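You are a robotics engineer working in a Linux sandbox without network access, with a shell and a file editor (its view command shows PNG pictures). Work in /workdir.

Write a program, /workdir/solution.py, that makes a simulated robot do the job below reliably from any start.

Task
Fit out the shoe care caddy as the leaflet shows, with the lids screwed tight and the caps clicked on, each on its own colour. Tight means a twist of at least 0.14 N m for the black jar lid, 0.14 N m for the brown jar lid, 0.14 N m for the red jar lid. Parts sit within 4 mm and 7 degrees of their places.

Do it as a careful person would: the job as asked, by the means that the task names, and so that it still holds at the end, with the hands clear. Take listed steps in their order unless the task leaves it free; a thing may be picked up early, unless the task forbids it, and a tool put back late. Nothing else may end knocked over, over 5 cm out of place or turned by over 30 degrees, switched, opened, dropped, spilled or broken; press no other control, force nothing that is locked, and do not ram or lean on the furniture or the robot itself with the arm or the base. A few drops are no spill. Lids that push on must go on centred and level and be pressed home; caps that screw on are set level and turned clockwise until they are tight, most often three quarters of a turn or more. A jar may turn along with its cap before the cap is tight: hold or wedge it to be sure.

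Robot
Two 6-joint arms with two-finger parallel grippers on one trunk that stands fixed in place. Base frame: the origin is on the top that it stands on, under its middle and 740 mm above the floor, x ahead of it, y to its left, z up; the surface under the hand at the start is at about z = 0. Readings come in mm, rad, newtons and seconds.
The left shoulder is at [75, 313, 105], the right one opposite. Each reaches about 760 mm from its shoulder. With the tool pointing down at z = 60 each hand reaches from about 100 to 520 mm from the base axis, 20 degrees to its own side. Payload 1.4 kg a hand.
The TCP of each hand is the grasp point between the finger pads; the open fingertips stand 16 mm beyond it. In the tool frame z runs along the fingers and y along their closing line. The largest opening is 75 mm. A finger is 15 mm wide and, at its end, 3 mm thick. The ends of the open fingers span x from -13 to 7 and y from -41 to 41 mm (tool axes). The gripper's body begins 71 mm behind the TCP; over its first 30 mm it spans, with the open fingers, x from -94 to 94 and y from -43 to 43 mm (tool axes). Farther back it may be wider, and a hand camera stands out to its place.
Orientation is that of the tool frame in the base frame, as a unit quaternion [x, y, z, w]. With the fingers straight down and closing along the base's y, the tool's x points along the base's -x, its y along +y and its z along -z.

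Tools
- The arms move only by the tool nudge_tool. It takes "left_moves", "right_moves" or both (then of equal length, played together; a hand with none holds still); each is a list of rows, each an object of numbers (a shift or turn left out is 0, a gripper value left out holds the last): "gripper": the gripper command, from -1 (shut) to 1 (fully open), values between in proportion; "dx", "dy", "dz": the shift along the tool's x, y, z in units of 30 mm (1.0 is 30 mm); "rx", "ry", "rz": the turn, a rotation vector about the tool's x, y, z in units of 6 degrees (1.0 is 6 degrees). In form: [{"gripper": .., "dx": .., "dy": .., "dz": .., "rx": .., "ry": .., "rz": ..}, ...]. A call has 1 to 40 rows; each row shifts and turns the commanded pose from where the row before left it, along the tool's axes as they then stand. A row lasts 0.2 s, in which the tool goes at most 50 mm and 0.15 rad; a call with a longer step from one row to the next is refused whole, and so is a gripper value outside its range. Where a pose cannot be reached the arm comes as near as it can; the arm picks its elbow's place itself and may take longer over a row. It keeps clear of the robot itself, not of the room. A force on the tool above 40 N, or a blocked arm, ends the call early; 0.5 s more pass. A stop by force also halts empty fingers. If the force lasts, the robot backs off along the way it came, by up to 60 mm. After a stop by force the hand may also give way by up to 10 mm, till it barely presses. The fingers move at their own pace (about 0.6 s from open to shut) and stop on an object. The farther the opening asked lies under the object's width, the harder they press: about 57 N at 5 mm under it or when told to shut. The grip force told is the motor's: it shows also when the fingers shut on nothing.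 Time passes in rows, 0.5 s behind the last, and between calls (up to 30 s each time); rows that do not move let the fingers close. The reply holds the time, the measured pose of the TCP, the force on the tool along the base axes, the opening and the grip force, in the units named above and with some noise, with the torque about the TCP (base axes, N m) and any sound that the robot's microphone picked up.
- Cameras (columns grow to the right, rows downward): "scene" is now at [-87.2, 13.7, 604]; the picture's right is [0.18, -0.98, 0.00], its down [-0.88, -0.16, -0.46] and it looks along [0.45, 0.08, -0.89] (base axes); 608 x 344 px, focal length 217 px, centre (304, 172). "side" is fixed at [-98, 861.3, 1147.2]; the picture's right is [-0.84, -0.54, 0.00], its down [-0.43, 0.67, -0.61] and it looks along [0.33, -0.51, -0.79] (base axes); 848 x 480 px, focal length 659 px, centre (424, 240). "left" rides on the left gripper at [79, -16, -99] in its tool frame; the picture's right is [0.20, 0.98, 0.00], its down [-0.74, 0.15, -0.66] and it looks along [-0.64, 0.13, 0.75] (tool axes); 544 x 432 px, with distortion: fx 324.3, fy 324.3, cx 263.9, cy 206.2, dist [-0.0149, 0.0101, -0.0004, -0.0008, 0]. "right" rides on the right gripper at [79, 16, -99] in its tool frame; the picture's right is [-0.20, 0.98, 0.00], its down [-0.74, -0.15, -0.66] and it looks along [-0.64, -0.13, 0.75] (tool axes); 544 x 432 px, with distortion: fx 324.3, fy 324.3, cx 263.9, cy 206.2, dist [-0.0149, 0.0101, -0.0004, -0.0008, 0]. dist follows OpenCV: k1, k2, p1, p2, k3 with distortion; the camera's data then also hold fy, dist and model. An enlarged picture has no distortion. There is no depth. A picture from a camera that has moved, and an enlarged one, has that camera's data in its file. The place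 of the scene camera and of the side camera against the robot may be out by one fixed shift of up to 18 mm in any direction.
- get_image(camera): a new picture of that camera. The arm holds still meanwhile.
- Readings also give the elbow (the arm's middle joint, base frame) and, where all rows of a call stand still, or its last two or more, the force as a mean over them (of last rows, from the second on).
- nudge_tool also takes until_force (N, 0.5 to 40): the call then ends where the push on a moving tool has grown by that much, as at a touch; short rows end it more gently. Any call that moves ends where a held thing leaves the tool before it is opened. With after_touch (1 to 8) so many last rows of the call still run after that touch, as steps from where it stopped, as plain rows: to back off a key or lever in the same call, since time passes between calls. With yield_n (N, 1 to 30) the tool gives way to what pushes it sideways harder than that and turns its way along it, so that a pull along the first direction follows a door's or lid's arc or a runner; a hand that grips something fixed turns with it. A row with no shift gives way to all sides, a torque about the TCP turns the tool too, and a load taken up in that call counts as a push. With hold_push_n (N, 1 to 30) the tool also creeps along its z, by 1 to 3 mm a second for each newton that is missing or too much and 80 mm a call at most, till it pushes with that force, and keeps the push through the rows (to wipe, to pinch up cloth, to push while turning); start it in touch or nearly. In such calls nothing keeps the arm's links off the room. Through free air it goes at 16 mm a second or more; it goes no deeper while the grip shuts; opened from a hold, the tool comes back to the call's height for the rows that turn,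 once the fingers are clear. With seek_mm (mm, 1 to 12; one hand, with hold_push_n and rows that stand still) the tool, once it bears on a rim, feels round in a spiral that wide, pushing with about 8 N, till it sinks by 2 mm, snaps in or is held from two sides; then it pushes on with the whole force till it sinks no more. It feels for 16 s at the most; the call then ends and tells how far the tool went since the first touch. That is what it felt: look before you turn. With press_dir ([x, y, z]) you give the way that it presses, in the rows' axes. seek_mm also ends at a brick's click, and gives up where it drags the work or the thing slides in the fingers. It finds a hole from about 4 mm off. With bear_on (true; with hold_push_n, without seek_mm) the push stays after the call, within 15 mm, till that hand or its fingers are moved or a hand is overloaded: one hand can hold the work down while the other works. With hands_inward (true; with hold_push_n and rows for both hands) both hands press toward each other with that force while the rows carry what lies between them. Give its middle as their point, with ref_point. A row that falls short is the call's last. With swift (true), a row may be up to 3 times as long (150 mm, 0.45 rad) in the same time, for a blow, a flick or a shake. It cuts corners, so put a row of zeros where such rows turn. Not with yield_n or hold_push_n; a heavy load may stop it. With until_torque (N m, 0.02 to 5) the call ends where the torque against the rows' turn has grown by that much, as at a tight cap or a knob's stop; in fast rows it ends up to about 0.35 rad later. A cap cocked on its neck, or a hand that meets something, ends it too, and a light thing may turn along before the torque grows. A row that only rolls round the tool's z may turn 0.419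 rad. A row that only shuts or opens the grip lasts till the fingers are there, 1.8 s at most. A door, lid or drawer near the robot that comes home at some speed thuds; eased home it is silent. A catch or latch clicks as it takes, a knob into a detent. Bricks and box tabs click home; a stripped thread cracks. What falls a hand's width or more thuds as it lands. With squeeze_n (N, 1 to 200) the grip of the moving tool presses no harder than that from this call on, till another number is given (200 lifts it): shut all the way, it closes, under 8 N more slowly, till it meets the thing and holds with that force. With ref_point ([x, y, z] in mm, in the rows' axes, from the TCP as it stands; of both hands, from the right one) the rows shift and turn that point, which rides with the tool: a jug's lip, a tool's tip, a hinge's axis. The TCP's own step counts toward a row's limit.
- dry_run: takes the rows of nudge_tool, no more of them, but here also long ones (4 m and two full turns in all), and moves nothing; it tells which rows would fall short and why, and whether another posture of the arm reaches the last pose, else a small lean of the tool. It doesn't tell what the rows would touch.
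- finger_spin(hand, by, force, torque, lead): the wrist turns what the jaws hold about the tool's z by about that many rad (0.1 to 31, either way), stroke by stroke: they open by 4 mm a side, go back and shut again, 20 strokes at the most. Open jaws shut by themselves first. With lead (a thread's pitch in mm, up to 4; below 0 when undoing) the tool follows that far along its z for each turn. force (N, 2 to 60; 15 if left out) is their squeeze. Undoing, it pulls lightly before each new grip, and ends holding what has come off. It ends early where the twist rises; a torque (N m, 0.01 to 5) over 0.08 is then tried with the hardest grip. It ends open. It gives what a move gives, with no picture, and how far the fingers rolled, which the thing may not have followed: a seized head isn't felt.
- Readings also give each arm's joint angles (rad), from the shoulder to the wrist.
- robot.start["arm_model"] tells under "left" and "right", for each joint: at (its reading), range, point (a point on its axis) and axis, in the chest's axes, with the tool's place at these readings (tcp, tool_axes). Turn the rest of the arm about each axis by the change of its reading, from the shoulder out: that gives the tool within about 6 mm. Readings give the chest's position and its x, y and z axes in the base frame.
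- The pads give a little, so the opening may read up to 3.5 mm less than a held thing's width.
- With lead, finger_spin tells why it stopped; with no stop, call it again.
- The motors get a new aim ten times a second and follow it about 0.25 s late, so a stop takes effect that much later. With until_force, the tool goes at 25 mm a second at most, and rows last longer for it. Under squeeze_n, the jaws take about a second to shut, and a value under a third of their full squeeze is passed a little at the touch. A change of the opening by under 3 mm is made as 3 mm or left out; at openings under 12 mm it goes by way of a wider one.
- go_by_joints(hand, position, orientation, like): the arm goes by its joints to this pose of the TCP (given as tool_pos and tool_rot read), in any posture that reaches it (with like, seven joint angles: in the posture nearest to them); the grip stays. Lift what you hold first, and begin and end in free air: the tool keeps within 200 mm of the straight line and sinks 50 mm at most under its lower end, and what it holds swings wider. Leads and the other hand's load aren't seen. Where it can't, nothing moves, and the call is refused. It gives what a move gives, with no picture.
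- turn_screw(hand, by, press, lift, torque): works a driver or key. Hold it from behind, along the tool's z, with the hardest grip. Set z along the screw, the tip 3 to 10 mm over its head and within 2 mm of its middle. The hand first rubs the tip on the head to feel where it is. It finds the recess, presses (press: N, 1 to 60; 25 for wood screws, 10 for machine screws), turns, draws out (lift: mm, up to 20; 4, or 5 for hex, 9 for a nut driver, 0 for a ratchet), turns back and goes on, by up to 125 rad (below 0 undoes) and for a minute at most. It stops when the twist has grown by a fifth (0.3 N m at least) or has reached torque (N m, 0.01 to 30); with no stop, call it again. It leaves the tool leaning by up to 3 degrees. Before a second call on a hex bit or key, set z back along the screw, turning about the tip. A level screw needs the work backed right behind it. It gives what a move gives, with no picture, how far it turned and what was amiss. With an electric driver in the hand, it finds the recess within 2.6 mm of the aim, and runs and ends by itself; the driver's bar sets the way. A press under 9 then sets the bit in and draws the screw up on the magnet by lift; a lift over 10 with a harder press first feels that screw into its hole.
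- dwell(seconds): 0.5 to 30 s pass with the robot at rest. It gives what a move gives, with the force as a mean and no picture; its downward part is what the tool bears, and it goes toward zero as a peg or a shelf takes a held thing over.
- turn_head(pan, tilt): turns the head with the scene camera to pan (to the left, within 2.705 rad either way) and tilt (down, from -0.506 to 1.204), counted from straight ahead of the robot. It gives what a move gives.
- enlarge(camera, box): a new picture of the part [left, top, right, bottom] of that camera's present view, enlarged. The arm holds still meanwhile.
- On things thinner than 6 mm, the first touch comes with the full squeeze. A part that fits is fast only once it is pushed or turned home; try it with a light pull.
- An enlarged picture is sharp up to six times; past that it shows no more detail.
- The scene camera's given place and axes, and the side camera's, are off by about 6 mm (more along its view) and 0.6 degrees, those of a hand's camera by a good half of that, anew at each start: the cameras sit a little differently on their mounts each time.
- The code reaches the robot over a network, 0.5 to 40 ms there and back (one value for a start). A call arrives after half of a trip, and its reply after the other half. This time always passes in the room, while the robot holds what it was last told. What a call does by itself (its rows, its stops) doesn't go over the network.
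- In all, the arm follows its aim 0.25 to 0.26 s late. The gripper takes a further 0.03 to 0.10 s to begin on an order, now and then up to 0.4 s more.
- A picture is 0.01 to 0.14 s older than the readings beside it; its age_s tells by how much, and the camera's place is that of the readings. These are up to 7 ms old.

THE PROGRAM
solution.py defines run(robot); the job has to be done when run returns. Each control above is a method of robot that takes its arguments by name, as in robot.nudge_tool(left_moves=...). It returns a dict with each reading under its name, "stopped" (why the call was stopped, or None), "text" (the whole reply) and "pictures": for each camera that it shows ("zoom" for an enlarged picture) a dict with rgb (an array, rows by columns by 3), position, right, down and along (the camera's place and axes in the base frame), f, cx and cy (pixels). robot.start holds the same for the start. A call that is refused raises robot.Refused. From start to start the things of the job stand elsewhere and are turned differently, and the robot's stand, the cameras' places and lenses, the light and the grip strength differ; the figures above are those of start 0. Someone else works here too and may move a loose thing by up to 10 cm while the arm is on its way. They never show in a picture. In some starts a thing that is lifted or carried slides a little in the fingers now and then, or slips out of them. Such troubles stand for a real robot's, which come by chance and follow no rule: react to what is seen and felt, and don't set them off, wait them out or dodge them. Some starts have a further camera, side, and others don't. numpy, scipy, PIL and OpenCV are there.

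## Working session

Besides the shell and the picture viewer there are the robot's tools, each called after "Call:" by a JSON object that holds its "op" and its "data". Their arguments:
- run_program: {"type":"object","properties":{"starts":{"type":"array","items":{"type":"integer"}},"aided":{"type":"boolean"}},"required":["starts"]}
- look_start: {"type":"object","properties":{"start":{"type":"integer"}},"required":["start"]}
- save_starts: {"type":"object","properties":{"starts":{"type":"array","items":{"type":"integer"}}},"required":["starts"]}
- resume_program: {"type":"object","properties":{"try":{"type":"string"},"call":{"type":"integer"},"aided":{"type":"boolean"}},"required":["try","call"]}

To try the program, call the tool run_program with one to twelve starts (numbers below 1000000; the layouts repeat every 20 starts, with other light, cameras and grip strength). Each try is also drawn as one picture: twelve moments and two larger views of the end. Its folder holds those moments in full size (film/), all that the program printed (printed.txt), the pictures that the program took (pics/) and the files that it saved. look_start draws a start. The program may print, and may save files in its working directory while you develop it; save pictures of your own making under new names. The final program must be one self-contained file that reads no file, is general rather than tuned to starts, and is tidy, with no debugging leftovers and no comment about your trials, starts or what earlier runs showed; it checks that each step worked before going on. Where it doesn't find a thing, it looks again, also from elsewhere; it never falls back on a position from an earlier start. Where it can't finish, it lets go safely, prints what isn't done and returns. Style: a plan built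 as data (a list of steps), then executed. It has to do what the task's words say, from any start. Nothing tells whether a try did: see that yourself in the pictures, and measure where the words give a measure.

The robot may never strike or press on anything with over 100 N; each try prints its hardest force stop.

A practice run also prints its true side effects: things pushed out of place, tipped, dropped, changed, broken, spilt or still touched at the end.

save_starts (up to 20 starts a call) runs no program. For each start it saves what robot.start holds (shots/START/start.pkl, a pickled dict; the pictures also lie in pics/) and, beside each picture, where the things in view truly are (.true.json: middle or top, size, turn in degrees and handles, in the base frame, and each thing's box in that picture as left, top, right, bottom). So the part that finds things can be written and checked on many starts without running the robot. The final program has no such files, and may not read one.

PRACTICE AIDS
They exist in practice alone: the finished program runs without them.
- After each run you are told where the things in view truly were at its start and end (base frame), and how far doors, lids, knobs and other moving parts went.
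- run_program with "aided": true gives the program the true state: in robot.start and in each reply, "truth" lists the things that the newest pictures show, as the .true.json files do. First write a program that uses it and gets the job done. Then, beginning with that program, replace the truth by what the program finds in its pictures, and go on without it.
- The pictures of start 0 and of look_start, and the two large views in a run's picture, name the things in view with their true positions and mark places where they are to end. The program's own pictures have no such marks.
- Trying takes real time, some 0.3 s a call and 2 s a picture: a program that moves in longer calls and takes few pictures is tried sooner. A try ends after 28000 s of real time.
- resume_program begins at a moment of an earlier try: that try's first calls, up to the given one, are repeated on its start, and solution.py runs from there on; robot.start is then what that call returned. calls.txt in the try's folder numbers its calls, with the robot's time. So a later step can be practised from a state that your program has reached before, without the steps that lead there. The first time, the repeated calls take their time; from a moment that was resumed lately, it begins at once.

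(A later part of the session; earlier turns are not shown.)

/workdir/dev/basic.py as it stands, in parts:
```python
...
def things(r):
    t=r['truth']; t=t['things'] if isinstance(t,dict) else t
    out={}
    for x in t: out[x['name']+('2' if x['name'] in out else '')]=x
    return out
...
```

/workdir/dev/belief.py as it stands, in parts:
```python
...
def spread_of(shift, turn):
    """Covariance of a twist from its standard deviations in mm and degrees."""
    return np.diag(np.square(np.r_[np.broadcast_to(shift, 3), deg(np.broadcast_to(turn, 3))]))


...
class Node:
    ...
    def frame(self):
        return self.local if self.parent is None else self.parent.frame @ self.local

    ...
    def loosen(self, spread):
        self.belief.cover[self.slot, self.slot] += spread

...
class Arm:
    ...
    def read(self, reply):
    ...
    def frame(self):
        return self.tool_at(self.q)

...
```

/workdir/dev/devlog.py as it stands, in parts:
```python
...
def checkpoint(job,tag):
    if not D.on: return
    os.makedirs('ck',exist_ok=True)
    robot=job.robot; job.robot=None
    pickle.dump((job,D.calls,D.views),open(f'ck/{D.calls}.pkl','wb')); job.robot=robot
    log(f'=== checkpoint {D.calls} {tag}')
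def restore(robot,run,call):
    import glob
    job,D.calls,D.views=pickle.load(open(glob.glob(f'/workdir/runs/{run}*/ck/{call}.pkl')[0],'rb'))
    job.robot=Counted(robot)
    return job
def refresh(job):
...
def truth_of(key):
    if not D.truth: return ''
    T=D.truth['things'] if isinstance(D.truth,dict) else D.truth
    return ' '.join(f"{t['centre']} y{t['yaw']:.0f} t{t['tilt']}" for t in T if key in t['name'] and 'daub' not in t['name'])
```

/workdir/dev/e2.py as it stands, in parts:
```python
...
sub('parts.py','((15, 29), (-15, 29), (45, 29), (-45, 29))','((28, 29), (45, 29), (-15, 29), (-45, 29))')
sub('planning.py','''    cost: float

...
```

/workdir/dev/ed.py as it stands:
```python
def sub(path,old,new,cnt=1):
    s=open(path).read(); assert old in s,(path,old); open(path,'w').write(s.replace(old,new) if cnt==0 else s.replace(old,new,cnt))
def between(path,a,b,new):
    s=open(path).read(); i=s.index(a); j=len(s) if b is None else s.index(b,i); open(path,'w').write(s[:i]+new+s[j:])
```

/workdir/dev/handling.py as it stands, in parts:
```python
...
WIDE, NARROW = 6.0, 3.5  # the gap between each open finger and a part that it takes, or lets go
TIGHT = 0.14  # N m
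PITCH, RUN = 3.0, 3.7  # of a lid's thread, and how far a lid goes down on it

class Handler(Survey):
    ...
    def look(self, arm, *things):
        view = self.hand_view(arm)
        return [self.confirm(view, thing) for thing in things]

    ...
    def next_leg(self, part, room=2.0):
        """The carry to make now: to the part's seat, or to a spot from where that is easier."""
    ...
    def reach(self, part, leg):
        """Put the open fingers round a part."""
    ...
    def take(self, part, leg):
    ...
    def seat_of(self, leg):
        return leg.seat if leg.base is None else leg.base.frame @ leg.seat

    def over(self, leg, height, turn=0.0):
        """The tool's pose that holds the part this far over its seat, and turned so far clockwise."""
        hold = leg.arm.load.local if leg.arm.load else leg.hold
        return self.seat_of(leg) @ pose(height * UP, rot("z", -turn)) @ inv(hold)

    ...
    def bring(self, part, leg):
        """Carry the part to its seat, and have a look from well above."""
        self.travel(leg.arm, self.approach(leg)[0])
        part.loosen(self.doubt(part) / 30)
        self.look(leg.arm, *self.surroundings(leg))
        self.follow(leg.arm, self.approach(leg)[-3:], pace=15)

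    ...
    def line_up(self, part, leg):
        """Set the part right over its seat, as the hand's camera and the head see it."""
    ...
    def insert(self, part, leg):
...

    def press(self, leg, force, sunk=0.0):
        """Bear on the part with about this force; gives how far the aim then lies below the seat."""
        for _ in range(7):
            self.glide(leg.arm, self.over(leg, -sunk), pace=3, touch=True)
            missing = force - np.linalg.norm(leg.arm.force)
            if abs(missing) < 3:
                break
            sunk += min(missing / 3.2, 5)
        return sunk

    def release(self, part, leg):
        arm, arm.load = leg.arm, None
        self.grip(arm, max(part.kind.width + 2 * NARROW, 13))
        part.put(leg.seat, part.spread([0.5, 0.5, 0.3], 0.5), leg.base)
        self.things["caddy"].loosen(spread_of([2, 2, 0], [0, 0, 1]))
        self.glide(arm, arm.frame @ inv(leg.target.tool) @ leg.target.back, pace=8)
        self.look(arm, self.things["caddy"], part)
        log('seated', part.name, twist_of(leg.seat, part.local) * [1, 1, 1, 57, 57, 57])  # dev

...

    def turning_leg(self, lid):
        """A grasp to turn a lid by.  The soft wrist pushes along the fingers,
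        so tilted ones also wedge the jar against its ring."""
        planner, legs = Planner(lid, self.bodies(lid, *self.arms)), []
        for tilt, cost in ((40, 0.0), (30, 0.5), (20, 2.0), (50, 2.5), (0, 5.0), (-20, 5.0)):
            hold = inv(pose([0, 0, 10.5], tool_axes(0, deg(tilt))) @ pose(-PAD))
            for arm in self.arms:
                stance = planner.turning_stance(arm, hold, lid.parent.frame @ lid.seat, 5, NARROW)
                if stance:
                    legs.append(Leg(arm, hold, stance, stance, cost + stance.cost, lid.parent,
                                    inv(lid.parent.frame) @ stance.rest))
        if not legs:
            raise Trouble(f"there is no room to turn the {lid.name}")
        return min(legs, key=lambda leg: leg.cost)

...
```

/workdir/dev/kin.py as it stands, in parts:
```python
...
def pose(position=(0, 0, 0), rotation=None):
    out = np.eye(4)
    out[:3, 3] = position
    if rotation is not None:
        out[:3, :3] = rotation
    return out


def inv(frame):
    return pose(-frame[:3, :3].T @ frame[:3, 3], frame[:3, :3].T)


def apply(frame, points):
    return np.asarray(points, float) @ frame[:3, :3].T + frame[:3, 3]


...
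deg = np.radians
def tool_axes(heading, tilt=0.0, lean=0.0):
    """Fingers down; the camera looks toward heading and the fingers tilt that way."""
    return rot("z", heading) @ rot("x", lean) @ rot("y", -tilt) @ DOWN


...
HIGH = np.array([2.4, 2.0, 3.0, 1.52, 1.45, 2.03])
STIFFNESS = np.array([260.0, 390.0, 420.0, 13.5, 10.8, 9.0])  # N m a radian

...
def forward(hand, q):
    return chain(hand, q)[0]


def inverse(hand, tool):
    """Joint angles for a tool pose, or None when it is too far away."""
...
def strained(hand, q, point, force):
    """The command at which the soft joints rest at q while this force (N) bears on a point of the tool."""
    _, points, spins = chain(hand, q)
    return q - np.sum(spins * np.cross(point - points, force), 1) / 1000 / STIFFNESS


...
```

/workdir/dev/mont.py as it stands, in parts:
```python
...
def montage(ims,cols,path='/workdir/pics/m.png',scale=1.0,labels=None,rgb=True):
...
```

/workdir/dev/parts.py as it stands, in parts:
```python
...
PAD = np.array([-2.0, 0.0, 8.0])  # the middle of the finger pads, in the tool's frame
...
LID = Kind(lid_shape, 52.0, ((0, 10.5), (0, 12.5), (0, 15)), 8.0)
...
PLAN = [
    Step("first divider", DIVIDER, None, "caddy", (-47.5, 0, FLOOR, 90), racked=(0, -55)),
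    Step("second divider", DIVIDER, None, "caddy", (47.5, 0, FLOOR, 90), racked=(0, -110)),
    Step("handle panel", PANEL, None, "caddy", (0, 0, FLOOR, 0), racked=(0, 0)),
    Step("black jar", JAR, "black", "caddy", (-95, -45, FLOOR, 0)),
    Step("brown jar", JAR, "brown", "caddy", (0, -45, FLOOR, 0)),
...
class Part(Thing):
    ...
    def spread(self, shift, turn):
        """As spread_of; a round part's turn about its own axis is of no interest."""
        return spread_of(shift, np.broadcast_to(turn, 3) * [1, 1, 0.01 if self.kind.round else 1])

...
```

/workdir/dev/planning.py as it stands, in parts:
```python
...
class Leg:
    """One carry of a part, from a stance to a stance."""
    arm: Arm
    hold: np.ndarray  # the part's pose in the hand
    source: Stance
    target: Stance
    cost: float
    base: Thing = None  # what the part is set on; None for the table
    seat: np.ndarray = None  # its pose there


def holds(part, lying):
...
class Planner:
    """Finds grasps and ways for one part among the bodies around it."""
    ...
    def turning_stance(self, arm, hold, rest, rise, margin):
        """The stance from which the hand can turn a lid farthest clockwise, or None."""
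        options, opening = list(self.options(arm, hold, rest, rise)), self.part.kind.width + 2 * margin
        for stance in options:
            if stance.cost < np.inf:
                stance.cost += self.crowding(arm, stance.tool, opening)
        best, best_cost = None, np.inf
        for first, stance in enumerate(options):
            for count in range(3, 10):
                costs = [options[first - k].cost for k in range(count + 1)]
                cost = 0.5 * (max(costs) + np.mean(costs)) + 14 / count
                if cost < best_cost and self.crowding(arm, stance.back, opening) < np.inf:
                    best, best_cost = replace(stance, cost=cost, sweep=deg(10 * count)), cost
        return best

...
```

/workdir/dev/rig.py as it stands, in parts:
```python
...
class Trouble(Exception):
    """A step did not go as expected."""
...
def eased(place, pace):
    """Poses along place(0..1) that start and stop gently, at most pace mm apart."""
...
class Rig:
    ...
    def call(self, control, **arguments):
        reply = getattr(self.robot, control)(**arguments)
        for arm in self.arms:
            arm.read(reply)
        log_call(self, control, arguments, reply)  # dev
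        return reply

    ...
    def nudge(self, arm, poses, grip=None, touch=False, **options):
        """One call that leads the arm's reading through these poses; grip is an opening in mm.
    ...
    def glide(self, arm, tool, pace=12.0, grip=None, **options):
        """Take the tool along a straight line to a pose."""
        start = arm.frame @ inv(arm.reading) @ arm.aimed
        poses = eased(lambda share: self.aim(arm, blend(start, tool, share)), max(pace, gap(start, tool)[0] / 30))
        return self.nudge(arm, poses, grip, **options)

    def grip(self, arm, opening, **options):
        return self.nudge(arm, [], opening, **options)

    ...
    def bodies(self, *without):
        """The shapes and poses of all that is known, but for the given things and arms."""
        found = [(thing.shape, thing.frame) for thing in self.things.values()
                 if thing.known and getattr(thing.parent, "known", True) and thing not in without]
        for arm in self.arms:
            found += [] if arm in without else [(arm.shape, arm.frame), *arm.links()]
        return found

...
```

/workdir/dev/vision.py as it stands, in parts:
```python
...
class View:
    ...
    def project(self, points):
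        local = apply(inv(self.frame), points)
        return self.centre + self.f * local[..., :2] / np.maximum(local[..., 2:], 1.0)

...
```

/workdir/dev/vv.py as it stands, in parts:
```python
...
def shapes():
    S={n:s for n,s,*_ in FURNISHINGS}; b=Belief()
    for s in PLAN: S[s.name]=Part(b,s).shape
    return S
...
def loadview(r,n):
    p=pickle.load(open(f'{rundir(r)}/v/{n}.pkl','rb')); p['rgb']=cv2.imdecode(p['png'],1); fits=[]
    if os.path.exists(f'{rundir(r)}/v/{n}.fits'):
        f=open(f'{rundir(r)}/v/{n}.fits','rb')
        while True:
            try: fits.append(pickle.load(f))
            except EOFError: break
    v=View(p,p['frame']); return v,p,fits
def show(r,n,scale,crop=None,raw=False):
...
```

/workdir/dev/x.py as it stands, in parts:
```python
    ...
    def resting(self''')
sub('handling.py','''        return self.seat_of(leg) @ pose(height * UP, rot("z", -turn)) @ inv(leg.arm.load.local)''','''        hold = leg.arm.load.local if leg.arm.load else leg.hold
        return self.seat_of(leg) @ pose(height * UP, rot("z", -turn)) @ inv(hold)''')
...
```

```bash
cd /workdir/dev; export OMP_NUM_THREADS=1; python - <<'E'
from ed import *
sub('kin.py','[260.0, 390.0, 420.0, 13.5, 10.8, 9.0]','[200.0, 260.0, 280.0, 11.5, 9.5, 8.0]')
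sub('planning.py','for count in range(3, 10):','for count in range(2, 10):')
sub('planning.py','''    seat: np.ndarray = None  # its pose there
''','''    seat: np.ndarray = None  # its pose there
    strain: tuple = (0.0, 0.0, 0.0)  # on the seat: the hand's turn, its push, and a correction of that
''')
between('handling.py','    def press(self, leg','    def release(','''    def push_at(self, leg, turn, force):
        """The force on the tool as it bears on its seat.  The soft wrist would rather push
        along the fingers; a little of that is left, but too little to shove the caddy."""
        line = self.over(leg, 0, turn)[:3, :3] @ STIFF_LINE
        slant = line[:2] / line[2]
        return force * np.r_[slant * min(1, 0.15 / (np.linalg.norm(slant) + 1e-6)), 1]

    def bear(self, leg, *strain, pace=20):
        """Go over to another turn, push and correction of the push."""
        def place(share):
            turn, force, correction = (a + share * (b - a) for a, b in zip(leg.strain, strain))
            q = inverse(arm.hand, self.aim(arm, self.over(leg, 0, turn)))
            push = self.push_at(leg, turn, force) + correction
            return forward(arm.hand, strained(arm.hand, q, self.seat_of(leg)[:3, 3], push))

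        arm = leg.arm
        stopped = self.nudge(arm, eased(place, pace), touch=True)["stopped"]
        leg.strain = strain
        if stopped:
            raise Trouble(f"the {arm.hand} hand was stopped as it pushed: {stopped}")

    def press(self, leg, force):
        """Bear on the seat till the readings show about this force."""
        turn, _, correction = leg.strain
        self.bear(leg, turn, min(force, 24), correction)
        for _ in range(5):
            missing = self.push_at(leg, turn, force) - leg.arm.force
            if np.linalg.norm(missing) < 3:
                break
            step = 0.8 * missing * min(1, 10 / np.linalg.norm(missing))
            self.bear(leg, turn, force, leg.strain[2] + step - self.push_at(leg, turn, force - leg.strain[1]))

''')
between('handling.py','    def turning_leg(',None,'''    def turning_leg(self, lid, room=2.0):
        """The grasp to turn a lid by."""
        planner, legs = Planner(lid, self.bodies(lid, *self.arms), room), []
        for tilt in range(-20, 51, 5):
            hold = inv(pose([0, 0, 10.5 if room > 1 else 12.5], tool_axes(0, deg(tilt))) @ pose(-PAD))
            for arm in self.arms:
                stance = planner.turning_stance(arm, hold, lid.parent.frame @ lid.seat, 5, NARROW)
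                if stance:
                    legs.append(Leg(arm, hold, stance, stance, stance.cost + ((tilt - 15) / 22) ** 2, lid.parent,
                                    inv(lid.parent.frame) @ stance.rest))
        if not legs and room > -1:
            return self.turning_leg(lid, room - 1.5)
        if not legs:
            raise Trouble(f"there is no room to turn the {lid.name}")
        return min(legs, key=lambda leg: leg.cost)

    def twist(self, leg, count):
        """The clockwise torque about the seat's axis, as the mean of some readings."""
        arm, readings = leg.arm, []
        for k in range(count):
            if k:
                self.call("dwell", seconds=0.5)
            readings.append(arm.moment[2] + np.cross(arm.frame[:3, 3] - self.seat_of(leg)[:3, 3], arm.force)[2] / 1000)
        log('twists', np.array(readings))  # dev
        return float(np.mean(readings))

    def stroke(self, leg, force):
        """Grip the lid, turn it under a push, let go and turn back; gives the twist reached."""
        arm, sweep = leg.arm, leg.target.sweep
        self.grip(arm, 0, squeeze_n=200)
        if not leg.arm.opening > LID.width - 4:
            raise Trouble("the fingers missed the lid")
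        self.press(leg, force)
        self.bear(leg, sweep, *leg.strain[1:], pace=25)
        twist = self.twist(leg, 4 if force > 20 else 1)
        self.bear(leg, sweep, 0.0, 0.0)
        self.grip(arm, LID.width + 2 * NARROW)
        self.bear(leg, 0.0, 0.0, 0.0, pace=40)
        return twist

    def screw(self, lid):
        """Run the lid down under a light push.  Then tighten it under a hard one, which keeps the jar from turning."""
        leg, caddy = self.turning_leg(lid), self.things["caddy"]
        log('turning', leg.arm.hand, 'cost %.1f' % leg.cost, 'sweep %.0f' % np.degrees(leg.target.sweep), inv(leg.hold)[:3, 2])  # dev
        self.reach(lid, leg)
        turned, twists = 0.0, []
        while sum(twist > 1.25 * TIGHT for twist in twists[-2:]) < 2:
            if turned > deg(900):
                raise Trouble(f"the {lid.name} doesn't get tight")
            hard = turned > deg(380) or turned > deg(150) and max(twists[2:], default=0) > 0.13
            twist = self.stroke(leg, 28 if hard else 10)
            turned, twists = turned + leg.target.sweep, twists + [twist]
            leg.seat[2, 3] = lid.seat[2, 3] - min(turned / (2 * np.pi) * PITCH, RUN)
            lid.put(leg.seat.copy(), lid.spread([0.5, 0.5, 0.8], 0.5), leg.base)
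            caddy.loosen(spread_of([1, 1, 0], [0, 0, 0.3]))
            self.look(leg.arm, caddy, lid)
            log('stroke %.0f' % np.degrees(turned), 'twist %.2f' % twist, lid.local[:3, 3], truth_of(lid.step.colour))  # dev
        self.glide(leg.arm, leg.arm.frame @ inv(leg.target.tool) @ leg.target.back, pace=8)
''')
sub('handling.py','''TIGHT = 0.14''','''STIFF_LINE = np.array([-0.21, 0.0, -0.98])  # from the TCP through the wrist, in the tool's axes
TIGHT = 0.14''')
E
cat > /workdir/solution.py <<'E'
import os
os.environ['OMP_NUM_THREADS']='1'
import sys
sys.path.insert(0,'/workdir/dev')
from handling import *
def run(robot):
    s=refresh(restore(robot,'028_start12',278))
    for a in s.arms: a.read(robot.start); a.aimed=a.reading
    part=s.things['brown lid']; s.screw(part); part.done=True; checkpoint(s,'done '+part.name)
    for step in PLAN[8:12]:
        part=s.things[step.name]
        while True:
            leg=s.leg=s.next_leg(part)
            s.take(part,leg); s.bring(part,leg)
            if step.action=='click' and leg.base:
                s.line_up(part,leg); checkpoint(s,'over '+part.name); return
            s.insert(part,leg); s.release(part,leg); checkpoint(s,'set '+part.name)
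            if leg.base: break
        if step.action=='screw': s.screw(part)
        part.done=True; checkpoint(s,'done '+part.name)
E
```

```text
(no output)
```

Call:
{"op": "resume_program", "data": {"try": "028_start12", "call": 278, "aided": true}}

```text
start 12: the program crashed; ended at 1078 s after 283 calls; force stops 0; side effects: none; picture: runs/030_start12/film.png
truly, at the start (base frame, mm): shoe care caddy middle [330.0, 9.0, 25.0], turned -96.0 degrees; slotted divider middle [337.0, 333.0, 29.0], turned -90.0 degrees; slotted divider middle [282.0, 333.0, 29.0], turned -90.0 degrees; handle panel middle [392.0, 333.0, 66.0], turned -90.0 degrees; black dauber middle [215.0, 368.0, 64.0], turned -90.0 degrees; brown dauber middle [215.0, 298.0, 64.0], turned -90.0 degrees; red dauber middle [215.0, 438.0, 64.0], turned -90.0 degrees; shoe horn middle [215.0, 233.0, 64.0], turned -90.0 degrees; black polish jar middle [293.0, -210.0, 31.0], turned -90.0 degrees; brown polish jar middle [293.0, -293.0, 31.0], turned -90.0 degrees; red polish jar middle [280.0, -363.0, 31.0], turned 16.0 degrees; white cleaner bottle middle [378.0, -323.0, 55.0], turned -90.0 degrees; blue gloss bottle middle [374.0, -394.0, 55.0], turned 24.0 degrees; black jar lid middle [170.0, -284.0, 15.0], turned -80.0 degrees; brown jar lid middle [193.0, -382.0, 16.0], turned -156.0 degrees; red jar lid middle [210.0, -210.0, 16.0], turned -90.0 degrees
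truly, at the end (base frame, mm): shoe care caddy middle [335.0, 9.0, 25.0], turned -96.0 degrees; slotted divider middle [340.0, 56.0, 29.0], turned 174.0 degrees; slotted divider middle [330.0, -38.0, 29.0], turned 174.0 degrees; handle panel middle [335.0, 9.0, 66.0], turned 84.0 degrees; black dauber middle [215.0, 368.0, 64.0], turned -90.0 degrees; brown dauber middle [215.0, 298.0, 64.0], turned -90.0 degrees; red dauber middle [215.0, 438.0, 64.0], turned -90.0 degrees; shoe horn middle [215.0, 233.0, 64.0], turned -90.0 degrees; black polish jar middle [301.0, 109.0, 31.0], turned -180.0 degrees; brown polish jar middle [291.0, 14.0, 31.0], turned 166.0 degrees; red polish jar middle [280.0, -81.0, 31.0], turned -12.0 degrees; white cleaner bottle middle [378.0, -323.0, 55.0], turned -90.0 degrees; blue gloss bottle middle [374.0, -394.0, 55.0], turned 24.0 degrees; black jar lid middle [301.0, 109.0, 50.0], turned -63.0 degrees; brown jar lid middle [291.0, 14.0, 50.0], turned 39.0 degrees; red jar lid middle [280.0, -81.0, 50.0], turned 122.0 degrees
Traceback (most recent call last):
  File "solution.py", line 19, in run
    if step.action=='screw': s.screw(part)
                             ~~~~~~~^^^^^^
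  File "/workdir/dev/handling.py", line 292, in screw
    raise Trouble(f"the {lid.name} doesn't get tight")
rig.Trouble: the red lid doesn't get tight
```

```bash
cd /workdir/dev; W=200 ./lg 030 | grep -E '^(stroke|twists|turning|leg|seated|rel|===|lower)|n=1[0-9] tool' | sed -E 's/ ff=[0-9.]+//; s/ t=[0-9.]+//; s/tool=\[[^]]*\]//' | grep -v 'w=58' | awk '/^#/{printf "%s ",$0; next} /^twists/{printf "%s ",$0; next} {print}' | sed -E 's/ n=[0-9]+//; s/ w=[0-9.]+//; s/\.0,/,/g; s/ +/ /g' | cut -c1-230
```

```text
turning left cost 6.3 sweep 60 [0.64 0. -0.77]
#289 l F=[-2.2 2.4 10.7] M=[-0.18 -0.11 0.08] twists [0.08] stroke 60 twist 0.08 [0.05 0.17 37.16] [288, 13, 31.0] y9 t0 [288, 13, 53.0] y-87 t0
#296 l F=[-2. 0.5 8.] M=[-0.16 -0.16 0.03] twists [0.04] stroke 120 twist 0.04 [0.08 -0.04 36.63] [288, 13, 31.0] y8 t0 [288, 13, 53.0] y-147 t0
#303 l F=[-1.7 0.1 9.3] M=[-0.16 -0.19 0.03] twists [0.04] stroke 180 twist 0.04 [-0.04 0.11 36.16] [288, 13, 31.0] y8 t0 [288, 13, 52.0] y154 t0
#310 l F=[-1.9 1.6 11.2] M=[-0.2 0. 0.07] twists [0.07] stroke 240 twist 0.07 [-0.08 0.09 35.64] [288, 13, 31.0] y8 t0 [288, 13, 52.0] y94 t0
#317 l F=[-2.7 1.7 12.5] M=[-0.19 -0.04 0.06] twists [0.06] stroke 300 twist 0.06 [-0.18 0.11 35.06] [288, 13, 31.0] y7 t0 [288, 13, 51.0] y34 t0
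#324 l F=[-2.5 2.4 11.5] M=[-0.26 -0.08 0.05] twists [0.05] stroke 360 twist 0.05 [0.02 0.08 34.6] [288, 13, 31.0] y6 t0 [288, 13, 51.0] y-26 t0
#331 l F=[-4.2 4. 14.6] M=[-0.21 -0.12 0.08] twists [0.08] stroke 420 twist 0.08 [-0.29 0.39 34.76] [288, 12, 31.0] y6 t0 [288, 12, 50.0] y-86 t0
#340 l F=[-5. -0.6 30.6] M=[-0.32 -0.21 0.21] twists [0.28 0.13 0.14 0.07] #346 l n=11 F=[-0.8 2. 0.1] M=[-0.02 0.02 0.] w=59.4 stroke 480 twist 0.16 [-0. -0.01 34.59] [289, 13, 31.0] y-19 t0 [289, 13, 50.0] y-145 t0
#351 l F=[-5.6 1.8 25.6] M=[-0.32 -0.29 0.22] twists [0.28 0.12 0.11 0.11] stroke 540 twist 0.15 [0.16 -0.69 34.37] [289, 13, 31.0] y-78 t0 [289, 13, 50.0] y156 t0
#364 l F=[-4.3 2. 31.4] M=[-0.5 -0.07 0.23] twists [0.27 0.29 0.19 0.1] stroke 600 twist 0.21 [0.12 1.09 34.52] [289, 13, 31.0] y-136 t0 [289, 13, 50.0] y97 t0
#377 l F=[-7.4 0.7 32.8] M=[-0.61 -0.33 0.34] twists [0.44 0.28 0.18 0.15] #383 l n=11 F=[-1.4 2.1 -0.5] M=[0.02 0.01 0.] w=59.2 stroke 660 twist 0.26 [-0.23 0.14 34.41] [289, 12, 31.0] y166 t0 [289, 12, 50.0] y39 t0
=== checkpoint 385 done brown lid
leg red lid right to red jar cost 6.1 hold [-4.62 0. 21.83] [0.34 0. -0.94]
rel [-0.26 0.45 18.56 -0.16 0.19 0.32] sd [0.34 0.22 0.34]
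lower 1.0 [-0.59 -0.23 1.97 -0.01 -0.24 0.12]
lower -3.0 [-1.38 0.32 -0.13 -0.03 -0.23 0.23]
lower 0 [-1.18 0.14 0.67 -0.09 -0.09 0.21]
seated red lid [-0.17 -0.04 -0.11 0.05 -0.13 0.]
=== checkpoint 406 set red lid
turning right cost 4.6 sweep 60 [0.42 0. -0.91]
#414 r F=[-0.9 -1.1 10.9] M=[-0.06 -0.17 0.06] twists [0.07] stroke 60 twist 0.07 [0.25 0.93 37.69] [279, -81, 31.0] y73 t0 [279, -81, 53.0] y-120 t0
#421 r F=[-1.8 -1.4 9.2] M=[-0.02 -0.08 0.] twists [0.01] stroke 120 twist 0.01 [-0.24 0.68 36.98] [279, -82, 31.0] y72 t0 [279, -82, 53.0] y-180 t0
#428 r F=[-0.5 -1.1 9.1] M=[-0.07 0.13 0.02] twists [0.03] #431 r n=11 F=[1.1 0.4 -0.3] M=[-0.04 -0.03 0.01] w=59.4 stroke 180 twist 0.03 [-0.09 1.19 36.32] [278, -81, 31.0] y69 t0 [278, -81, 52.0] y120 t0
#435 r F=[-0.9 0.6 8.7] M=[0. 0.14 0.02] twists [0.02] stroke 240 twist 0.02 [-0.26 0.8 35.72] [278, -82, 31.0] y67 t0 [278, -82, 52.0] y60 t0
#442 r F=[-0.6 -1.9 10.2] M=[0.05 0.05 0.05] twists [0.06] stroke 300 twist 0.06 [0. 0.41 34.94] [278, -82, 31.0] y66 t0 [278, -82, 51.0] y0 t0
#449 r F=[-1.2 -0.6 10.2] M=[-0.05 0.07 0.] twists [0.] #452 r n=11 F=[-0.5 -1.1 -0.3] M=[-0.06 -0.03 0.02] w=59.4 stroke 360 twist 0.00 [-0.32 1.95 35.18] [278, -81, 31.0] y66 t0 [278, -81, 51.0] y-59 t0
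#456 r F=[-0.4 -1.3 11.5] M=[-0.11 0.16 0.] twists [0.01] stroke 420 twist 0.01 [0.13 0.95 34.28] [278, -81, 31.0] y62 t0 [278, -81, 50.0] y-119 t0
#466 r F=[-2.3 -3.9 29.8] M=[-0.3 0.13 0.17] twists [0.2 0.13 0.07 0.11] stroke 480 twist 0.13 [-0.17 1.08 34.04] [278, -81, 31.0] y47 t0 [278, -81, 50.0] y-179 t0
#479 r F=[-2.1 -3.9 28.8] M=[-0.23 -0.07 0.2] twists [0.23 0.12 0.13 0.08] #485 r n=11 F=[-0.9 0.1 -0.4] M=[-0.01 0.01 -0.01] w=59.4 stroke 540 twist 0.14 [-0.17 0.65 33.97] [279, -81, 31.0] y-14 t0 [279, -81, 50.0] y121 t0
#491 r F=[-3.5 -2.6 28.1] M=[0.07 -0.15 0.16] twists [0.18 0.12 0.12 0.05] stroke 600 twist 0.12 [-0.21 0.85 33.68] [278, -81, 31.0] y-73 t0 [278, -81, 50.0] y61 t0
#505 r F=[-2.6 -3.5 28.7] M=[-0.37 0.17 0.16] twists [0.19 0.11 0.09 0.09] stroke 660 twist 0.12 [-0.29 0.61 33.85] [279, -81, 31.0] y-133 t0 [279, -81, 50.0] y1 t0
#518 r F=[-3.5 -1.8 28.5] M=[-0.15 0.03 0.32] twists [0.33 0.1 0.07 0.08] #524 r n=11 F=[-0.6 0.2 -0.3] M=[0.01 0.01 -0.04] w=59.4 stroke 720 twist 0.15 [0.25 0.65 34.18] [280, -80, 31.0] y167 t0 [280, -80, 50.0] y-59 t0
#530 r F=[-3.2 -2.6 26.8] M=[-0.21 -0.17 0.16] twists [0.18 0.11 0.11 0.04] stroke 780 twist 0.11 [-0.31 0.59 33.77] [279, -81, 31.0] y107 t0 [279, -81, 50.0] y-119 t0
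#543 r F=[-1.2 -2.8 26.4] M=[-0.27 -0.07 0.19] twists [0.21 0.14 0.08 0.07] stroke 840 twist 0.12 [-0.14 0.71 33.64] [279, -80, 31.0] y47 t0 [279, -80, 50.0] y-179 t0
#554 r F=[-3.1 -1.9 24.3] M=[-0.12 0.03 0.17] twists [0.18 0.07 0.08 0.05] #560 r n=11 F=[-0.5 -0.3 0.1] M=[-0.01 0.01 -0.03] w=59.4 stroke 900 twist 0.10 [-0.38 0.19 33.86] [280, -81, 31.0] y-12 t0 [280, -81, 50.0] y122 t0
```

```bash
cd /workdir/dev; tail -2 ../runs/030_start12/calls.txt | cut -c1-200; python - <<'E'
from ed import *
between('handling.py','    def twist(self','    def stroke(','')
sub('handling.py','''        twist = self.twist(leg, 4 if force > 20 else 1)
''','''        twist = arm.moment[2] + np.cross(arm.frame[:3, 3] - self.seat_of(leg)[:3, 3], arm.force)[2] / 1000
''')
between('handling.py','        turned, twists = 0.0, []','            leg.seat[2, 3] = lid.seat','''        turned, proofs = 0.0, 0
        while proofs < 2 or turned < THREAD + deg(70):
            if turned > 2 * THREAD:
                raise Trouble(f"the {lid.name} doesn't get tight")
            turned += leg.target.sweep
            twist = self.stroke(leg, 26 if turned > THREAD - deg(100) else 10)
            proofs += turned > THREAD and twist > 1.1 * TIGHT
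''')
sub('handling.py','min(turned / (2 * np.pi) * PITCH, RUN)','RUN * min(turned / THREAD, 1)')
sub('handling.py',"PITCH, RUN = 3.0, 3.7  # of a lid's thread, and how far a lid goes down on it","THREAD, RUN = deg(450), 3.7  # how far a lid turns on its thread, and how far it goes down")
E
cat > /workdir/solution.py <<'E'
import os
os.environ['OMP_NUM_THREADS']='1'
import sys
sys.path.insert(0,'/workdir/dev')
from handling import *
def run(robot):
    s=refresh(restore(robot,'030_start12',406)); D.calls=561
    for a in s.arms: a.read(robot.start); a.aimed=a.reading
    part=s.things['red lid']; part.put(pose([0,0,34.3]),part.spread(0.5,0.5),part.parent); part.done=True
    s.things['caddy'].loosen(spread_of([2,2,0],[0,0,1]))
    arm=s.arms[1]; s.glide(arm,arm.frame@pose([0,0,-40]))
    for step in PLAN[9:12]:
        part=s.things[step.name]
        while True:
            leg=s.leg=s.next_leg(part)
            s.take(part,leg); s.bring(part,leg)
            if step.action=='click' and leg.base:
                s.line_up(part,leg); checkpoint(s,'over '+part.name); return
            s.insert(part,leg); s.release(part,leg); checkpoint(s,'set '+part.name)
            if leg.base: break
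        if step.action=='screw': s.screw(part)
        part.done=True; checkpoint(s,'done '+part.name)
E
```

```text
560 1078.4 s nudge_tool
561 1078.5 s get_image
```

Call:
{"op": "resume_program", "data": {"try": "030_start12", "call": 561, "aided": true}}

```text
start 12: the program ran to its end; ended at 1180 s after 59 calls; force stops 0; side effects: bottle white cap is still touched; picture: runs/031_start12/film.png
truly, at the start (base frame, mm): shoe care caddy middle [330.0, 9.0, 25.0], turned -96.0 degrees; slotted divider middle [337.0, 333.0, 29.0], turned -90.0 degrees; slotted divider middle [282.0, 333.0, 29.0], turned -90.0 degrees; handle panel middle [392.0, 333.0, 66.0], turned -90.0 degrees; black dauber middle [215.0, 368.0, 64.0], turned -90.0 degrees; brown dauber middle [215.0, 298.0, 64.0], turned -90.0 degrees; red dauber middle [215.0, 438.0, 64.0], turned -90.0 degrees; shoe horn middle [215.0, 233.0, 64.0], turned -90.0 degrees; black polish jar middle [293.0, -210.0, 31.0], turned -90.0 degrees; brown polish jar middle [293.0, -293.0, 31.0], turned -90.0 degrees; red polish jar middle [280.0, -363.0, 31.0], turned 16.0 degrees; white cleaner bottle middle [378.0, -323.0, 55.0], turned -90.0 degrees; blue gloss bottle middle [374.0, -394.0, 55.0], turned 24.0 degrees; black jar lid middle [170.0, -284.0, 15.0], turned -80.0 degrees; brown jar lid middle [193.0, -382.0, 16.0], turned -156.0 degrees; red jar lid middle [210.0, -210.0, 16.0], turned -90.0 degrees
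truly, at the end (base frame, mm): shoe care caddy middle [335.0, 9.0, 25.0], turned -96.0 degrees; slotted divider middle [340.0, 56.0, 29.0], turned 174.0 degrees; slotted divider middle [330.0, -38.0, 29.0], turned 174.0 degrees; handle panel middle [335.0, 9.0, 66.0], turned 84.0 degrees; black dauber middle [215.0, 368.0, 64.0], turned -90.0 degrees; brown dauber middle [215.0, 298.0, 64.0], turned -90.0 degrees; red dauber middle [215.0, 438.0, 64.0], turned -90.0 degrees; shoe horn middle [215.0, 233.0, 64.0], turned -90.0 degrees; black polish jar middle [301.0, 109.0, 31.0], turned -180.0 degrees; brown polish jar middle [291.0, 14.0, 31.0], turned 166.0 degrees; red polish jar middle [280.0, -81.0, 31.0], turned -12.0 degrees; white cleaner bottle middle [393.0, 80.0, 55.0], turned -70.0 degrees; blue gloss bottle middle [372.0, -109.0, 55.0], turned 94.0 degrees; black jar lid middle [301.0, 109.0, 50.0], turned -63.0 degrees; brown jar lid middle [291.0, 14.0, 50.0], turned 39.0 degrees; red jar lid middle [280.0, -81.0, 50.0], turned 122.0 degrees
```

```bash
cd /workdir/dev; W=150 ./lg 031 | grep -v ^view | sed -E 's/ M=\[[^]]*\]//; s/ ff=[0-9.]+//; s/ d \[.*chi/ chi/' | grep -v -E 'fit v[0-9]+ (mat|caddy)' | head -90
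```

```text
#562 t=1080.1 r n=5 tool=[257.62 -95.65 94.74] F=[-0.5 -0.2 -0.5] w=59.4 
leg white bottle right to caddy cost 4.3 hold [-4.62 0. 66.83] [0.34 0. -0.94]
#563 t=1085.5 r n=12 g=42.0 tool=[343.09 -322.45 130.71] F=[0.4 0.2 0.] w=42.4 
 fit v95 white bottle: share 0.81 n 124 blur 1.0 chi 1.5
#565 t=1088.2 r n=10 tool=[363.21 -322.76 75.82] F=[-0.3 -0.2 1.3] w=42.4 
 fit v96 white bottle: share 0.66 n 128 blur 1.1 chi 1.6
 fit v96 white bottle: share 0.67 n 126 blur 13.1 chi 1.0
#567 t=1089.2 r n=1 tool=[363.76 -323.39 74.44] F=[0.9 0.1 0.9] w=42.4 
#568 t=1090.2 r n=1 {'squeeze_n': 200.0} g=0.0 tool=[363.85 -322.99 74.53] F=[0.3 -0.1 0.1] w=28.8 
#569 t=1091.6 r n=4 tool=[363.57 -323.13 86.74] F=[0.7 -0.1 -0.9] w=28.8 
 fit v97 white bottle: share 0.72 n 123 blur 2.2 chi 0.7
#571 t=1095.9 r n=17 tool=[378.46 73.72 141.96] F=[-0.6 -0.9 -0.5] w=28.8 
 fit v98 white bottle: share 0.71 n 72 blur 1.2 chi 0.7
#573 t=1098.8 r n=7 tool=[380.42 77.8 99.34] F=[1.4 1.9 -0.1] w=28.8 
 fit v99 white bottle: share 0.47 n 45 blur 0.3 chi 0.3
 fit v99 white bottle: share 0.50 n 42 blur 5.6 chi 0.4
 fit v100 white bottle: share 0.92 n 13 blur 0.6 chi 0.8
rel [-1.7 -0.28 25.8 0.2 0.08 -0.12] sd [0.63 0.25 0.49]
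#576 t=1101.4 r n=3 tool=[382.2 78.54 95.47] F=[1.5 1.4 0.] w=28.8 
#577 t=1103.3 r n=7 tool=[382.59 78.29 84.01] F=[0.3 1.1 -0.2] w=28.8 
lower 10.6 [-0.17 -0.51 10.09 -0.14 0.05 -0.31]
#578 t=1104.9 r n=5 tool=[382.47 78.8 77.21] F=[0.6 2. 0.4] w=28.8 
lower 3.8 [-0.22 0.15 3.29 -0.02 0.15 -0.19]
#579 t=1106.4 r n=5 tool=[381.38 78.84 73.31] F=[1.8 1.7 5.3] w=28.8 
lower -3.0 [-0.96 0.63 -0.59 0.04 -0.08 -0.18]
#580 t=1107.4 r n=2 tool=[382.07 78.57 74.27] F=[-1.4 -1. -1.8] w=28.8 
lower 0 [-0.43 0.02 0.36 -0.06 -0.06 -0.2]
#581 t=1108.3 r n=1 g=37.0 tool=[383.16 78.5 76.08] F=[-0.7 -2.1 -0.4] w=36.8 
#582 t=1110.9 r n=10 tool=[364.13 73.05 131.61] F=[-0.1 -1.7 -0.8] w=36.8 
 fit v101 white bottle: share 0.55 n 55 blur 1.7 chi 1.4
 fit v101 white bottle: share 0.59 n 56 blur 9.3 chi 1.1
seated white bottle [-0.29 0.07 -0.13 0.03 -0.54 0.]
=== checkpoint 583 set white bottle
=== checkpoint 583 done white bottle
leg blue bottle right to caddy cost 2.8 hold [-4.62 0. 66.83] [0.34 0. -0.94]
#584 t=1118.9 r n=20 g=42.0 tool=[337.49 -390. 128.15] F=[-0.2 0.3 1.1] w=41.8 
 fit v102 blue bottle: share 0.54 n 123 blur 0.9 chi 1.4
 fit v102 blue bottle: share 0.64 n 111 blur 10.3 chi 1.8
#586 t=1119.9 r n=1 tool=[339.7 -390.07 130.01] F=[-1.9 1.4 -1.8] w=41.8 
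#587 t=1122.5 r n=10 tool=[359.46 -391.56 75.87] F=[-0.2 0.5 0.6] w=41.8 
 fit v103 blue bottle: share 0.48 n 127 blur 1.0 chi 1.5
 fit v103 blue bottle: share 0.67 n 127 blur 13.0 chi 1.8
#589 t=1123.6 r n=1 tool=[361.93 -392.04 74.88] F=[-1. -0.3 0.4] w=41.8 
#590 t=1124.5 r n=1 {'squeeze_n': 200.0} g=0.0 tool=[362.05 -393.11 74.74] F=[0.9 0.7 0.2] w=28.6 
#591 t=1125.9 r n=4 tool=[362.26 -393.43 88.37] F=[-0.1 0.2 -0.7] w=28.6 
 fit v104 blue bottle: share 0.70 n 125 blur 2.2 chi 1.3
 fit v104 blue bottle: share 0.62 n 125 blur 6.8 chi 0.9
#593 t=1129.8 r n=14 tool=[361.72 -111.95 141.65] F=[-1.7 -1.1 -0.8] w=28.6 
 fit v105 blue bottle: share 0.55 n 99 blur 1.3 chi 1.4
 fit v105 blue bottle: share 0.59 n 98 blur 6.6 chi 0.8
#595 t=1137.1 r n=6 tool=[361.52 -111.33 103.59] F=[1.5 0.8 0.] w=28.6 
 fit v106 blue bottle: share 0.50 n 107 blur 0.5 chi 0.8
 fit v106 blue bottle: share 0.65 n 104 blur 6.4 chi 1.1
 fit v107 blue bottle: share 0.84 n 44 blur 0.8 chi 1.3
rel [1.34 1.15 29.03 0.41 0.58 0.47] sd [0.26 0.3 0.41]
#598 t=1142.6 r n=4 tool=[361.49 -114.37 96.22] F=[0.8 1.6 0.3] w=28.6 
#599 t=1144.6 r n=7 tool=[361.45 -113.03 87.3] F=[-0.5 0.5 -0.9] w=28.6 
lower 10.6 [0.24 0.16 12.01 0.04 -0.13 0.23]
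#600 t=1146.1 r n=5 tool=[361.5 -112.86 79.73] F=[1.4 0.3 0.8] w=28.6 
lower 3.8 [0.43 0.17 4.44 0.05 -0.13 0.22]
#601 t=1147.7 r n=5 tool=[361.06 -113.26 74.77] F=[-0.2 0.4 6.3] w=28.6 
lower -3.0 [0. 0.35 -0.51 -0.02 -0.22 0.21]
#602 t=1148.7 r n=2 tool=[361.37 -112.87 75.23] F=[-1.6 -1.4 -0.9] w=28.6 
lower 0 [0.47 0.2 -0.05 -0.01 -0.22 0.21]
#603 t=1149.9 r n=1 g=37.0 tool=[362.08 -111.9 75.36] F=[-0.8 0.2 -0.4] w=37.6 
#604 t=1152.5 r n=10 tool=[351.99 -130.23 127.11] F=[-0.4 0.7 -1.1] w=37.6 
 fit v108 blue bottle: share 0.53 n 99 blur 1.6 chi 0.8
 fit v108 blue bottle: share 0.65 n 100 blur 8.3 chi 1.7
seated blue bottle [0.65 -1.88 -2.68 0.26 2.47 -0.]
=== checkpoint 605 set blue bottle
=== checkpoint 605 done blue bottle
leg white cap right to white bottle cost 5.8 hold [-5.73 0. 22.93] [0.5 0. -0.87]
#606 t=1164.5 r n=11 g=41.8 tool=[412.53 -278.22 56.53] F=[0. -0.1 -1.2] w=41.6 
 fit v109 white cap: share 1.00 n 65 blur 2.1 chi 1.8
#608 t=1165.4 r n=1 tool=[412.29 -278.02 57.05] F=[0.3 0.8 -1.] w=41.6 
#609 t=1167.3 r n=7 tool=[429.97 -277.68 24.45] F=[-1.1 -0.3 1.2] w=41.6 
 fit v110 white cap: share 0.58 n 53 blur 1.5 chi 2.1
 fit v110 white cap: share 0.72 n 46 blur 12.5 chi 1.7
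#611 t=1168.3 r n=1 tool=[431.77 -277.72 23.16] F=[-0.3 -0.6 0.] w=41.6 
#612 t=1169.3 r n=1 {'squeeze_n': 200.0} g=0.0 tool=[431.73 -277.7 23.36] F=[-0.6 -1.3 0.6] w=28.8 
#613 t=1170.7 r n=4 tool=[431.12 -278.37 37.05] F=[-0.8 -0.4 0.] w=28.8 
 fit v111 white cap: share 0.84 n 58 blur 1.9 chi 2.0
#615 t=1174.3 r n=14 tool=[380.62 76.93 177.02] F=[-1.5 -1.5 -1.1] w=28.8 
 fit v112 white cap: share 0.50 n 18 blur 0.7 chi 0.2
 fit v112 white cap: share 0.50 n 18 blur 2.9 chi 0.6
 fit v112 white bottle: share 0.64 n 70 blur 0.9 chi 1.7
 fit v112 white bottle: share 0.60 n 70 blur 9.9 chi 0.7
#617 t=1177.2 r n=6 tool=[383.31 76.63 132.59] F=[0.7 -0.3 0.8] w=28.8 
 fit v113 white cap: share 0.71 n 24 blur 0.9 chi 0.3
 fit v113 white bottle: share 0.45 n 42 blur 0.8 chi 0.9
```

```bash
cd /workdir/dev; export OMP_NUM_THREADS=1; cat > vz.py <<'E'
"""vz.py run 'name:view,view;name:view' cols px : crops round a thing (negative view = raw)"""
from vv import *
def crop_of(r,n,name,px,raw=False,margin=1.25):
    v,p,fits=loadview(r,n); S=shapes(); f=p['things'][name]
    c=v.project(apply(f,np.vstack(S[name].corners))); mid=(c.min(0)+c.max(0))/2; h=(c.max(0)-c.min(0)).max()*margin/2
    h=min(h,v.size.min()/2); mid=np.clip(mid,h,v.size-h)
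    im=show(r,n,px/(2*h),(*(mid-h),*(mid+h)),raw)
    return cv2.resize(im,(px,px))
if __name__=='__main__':
    a=sys.argv; ims=[];lab=[]
    for g in a[2].split(';'):
        name,ns=g.split(':')
        for n in eval('['+ns+']'): ims.append(crop_of(a[1],abs(n),name,int(a[4]),n<0)); lab.append(n)
    montage(ims,int(a[3]),labels=lab)
E
python vz.py 031 "white bottle:96,-96,99;blue bottle:102,-102,103,106,-108" 4 400
```

```text
(no output)
```

View /workdir/pics/m.png

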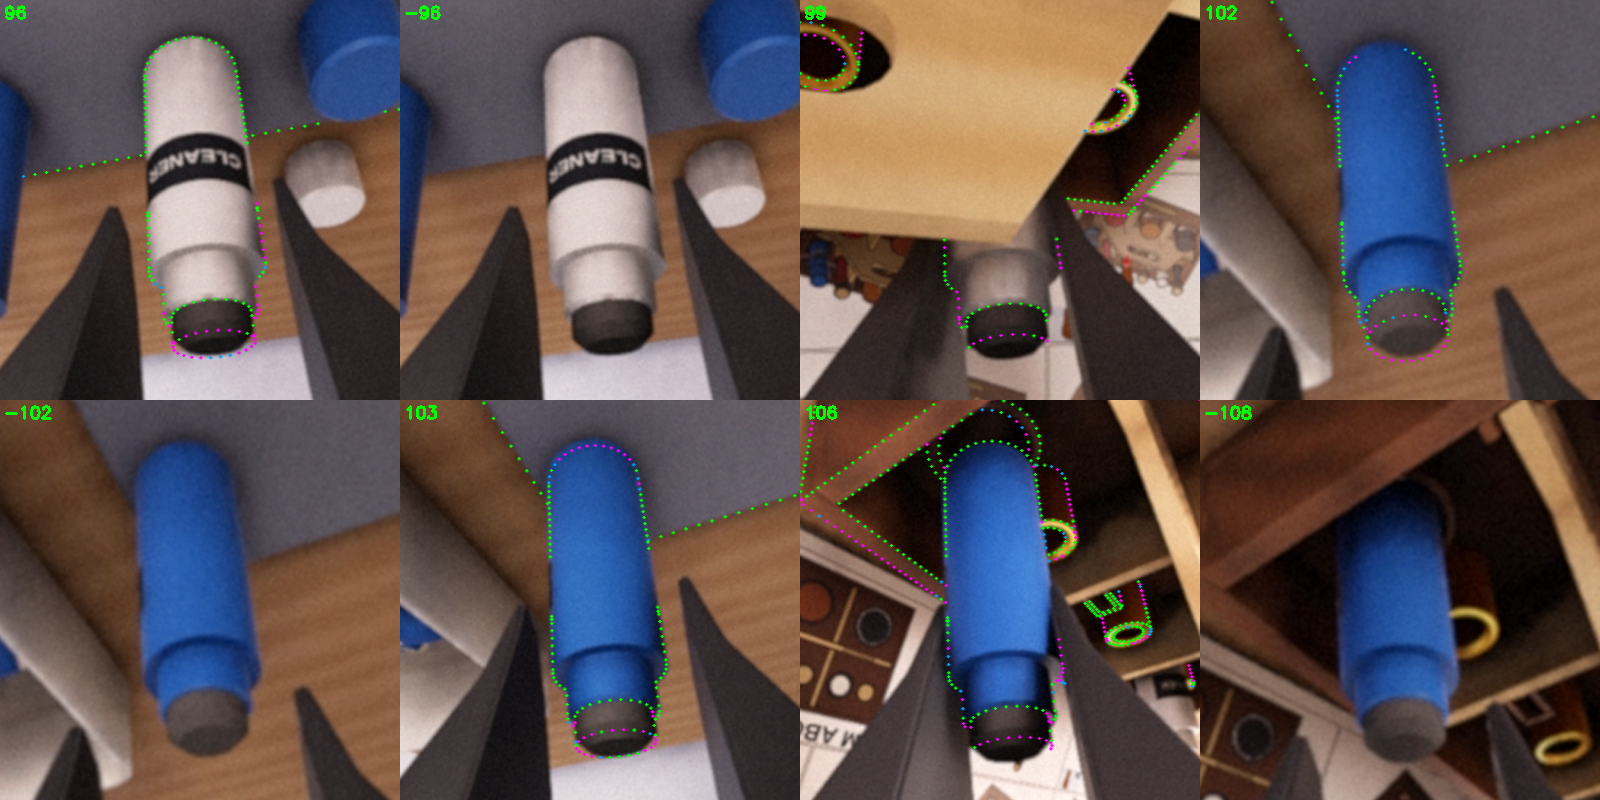

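```bash
cd /workdir/dev; export OMP_NUM_THREADS=1; cat dims.py; python vz.py 031 "white cap:109,110,-110,111,112,113,-113,-114" 4 400
```

```text
from vv import *
def cases(run,ns,name):
    out=[]; S=shapes()
    for n in ns:
        v,p,fits=loadview(run,n)
        B={k:(S[k],f) for k,f in p['things'].items()}
        for h,(f,o,_) in p['arms'].items(): B[h]=(gripper_shape(round(o)),f)
        balance(v,list(B.values()))
        fr=B.pop(name)[1]; ff=[f for f in fits if f[0]==name and f[3]]
        if ff: fr=v.frame@max(ff,key=lambda f:f[2])[1]
        out.append([v,fr,list(B.values())])
    return out
def score(shape,C,update=False,sig=(3,[2,2,0.01])):
    sc=[]; sh=[]
    for c in C:
        v,fr,others=c; e=lambda f: outline(v,shape,f,others)
        fit=align(v,e,fr,fr,spread_of(*sig),(5,3,2,2)); E=e(fit.frame)
        found,q,_=find_edges(v,fit.frame,E,3)
        sc.append(np.mean((q>0)*np.exp(-0.5*(found/0.6)**2))); sh.append(fit.share)
        if update: c[1]=fit.frame
    return np.mean(sc),np.round(sh,2)
def descend(build,x,C,steps=(0.4,0.2,0.1)):
    x=np.array(x,float); best=score(build(*x),C,True)
    print(x,best)
    for st in steps:
        for rep in range(2):
            for i in range(len(x)):
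                for s in (st,-st):
                    y=x.copy(); y[i]+=s; r=score(build(*y),C)
                    if r[0]>best[0]+0.002: x,best=y,r; break
            best=score(build(*x),C,True)
    print(x,best); return x
```

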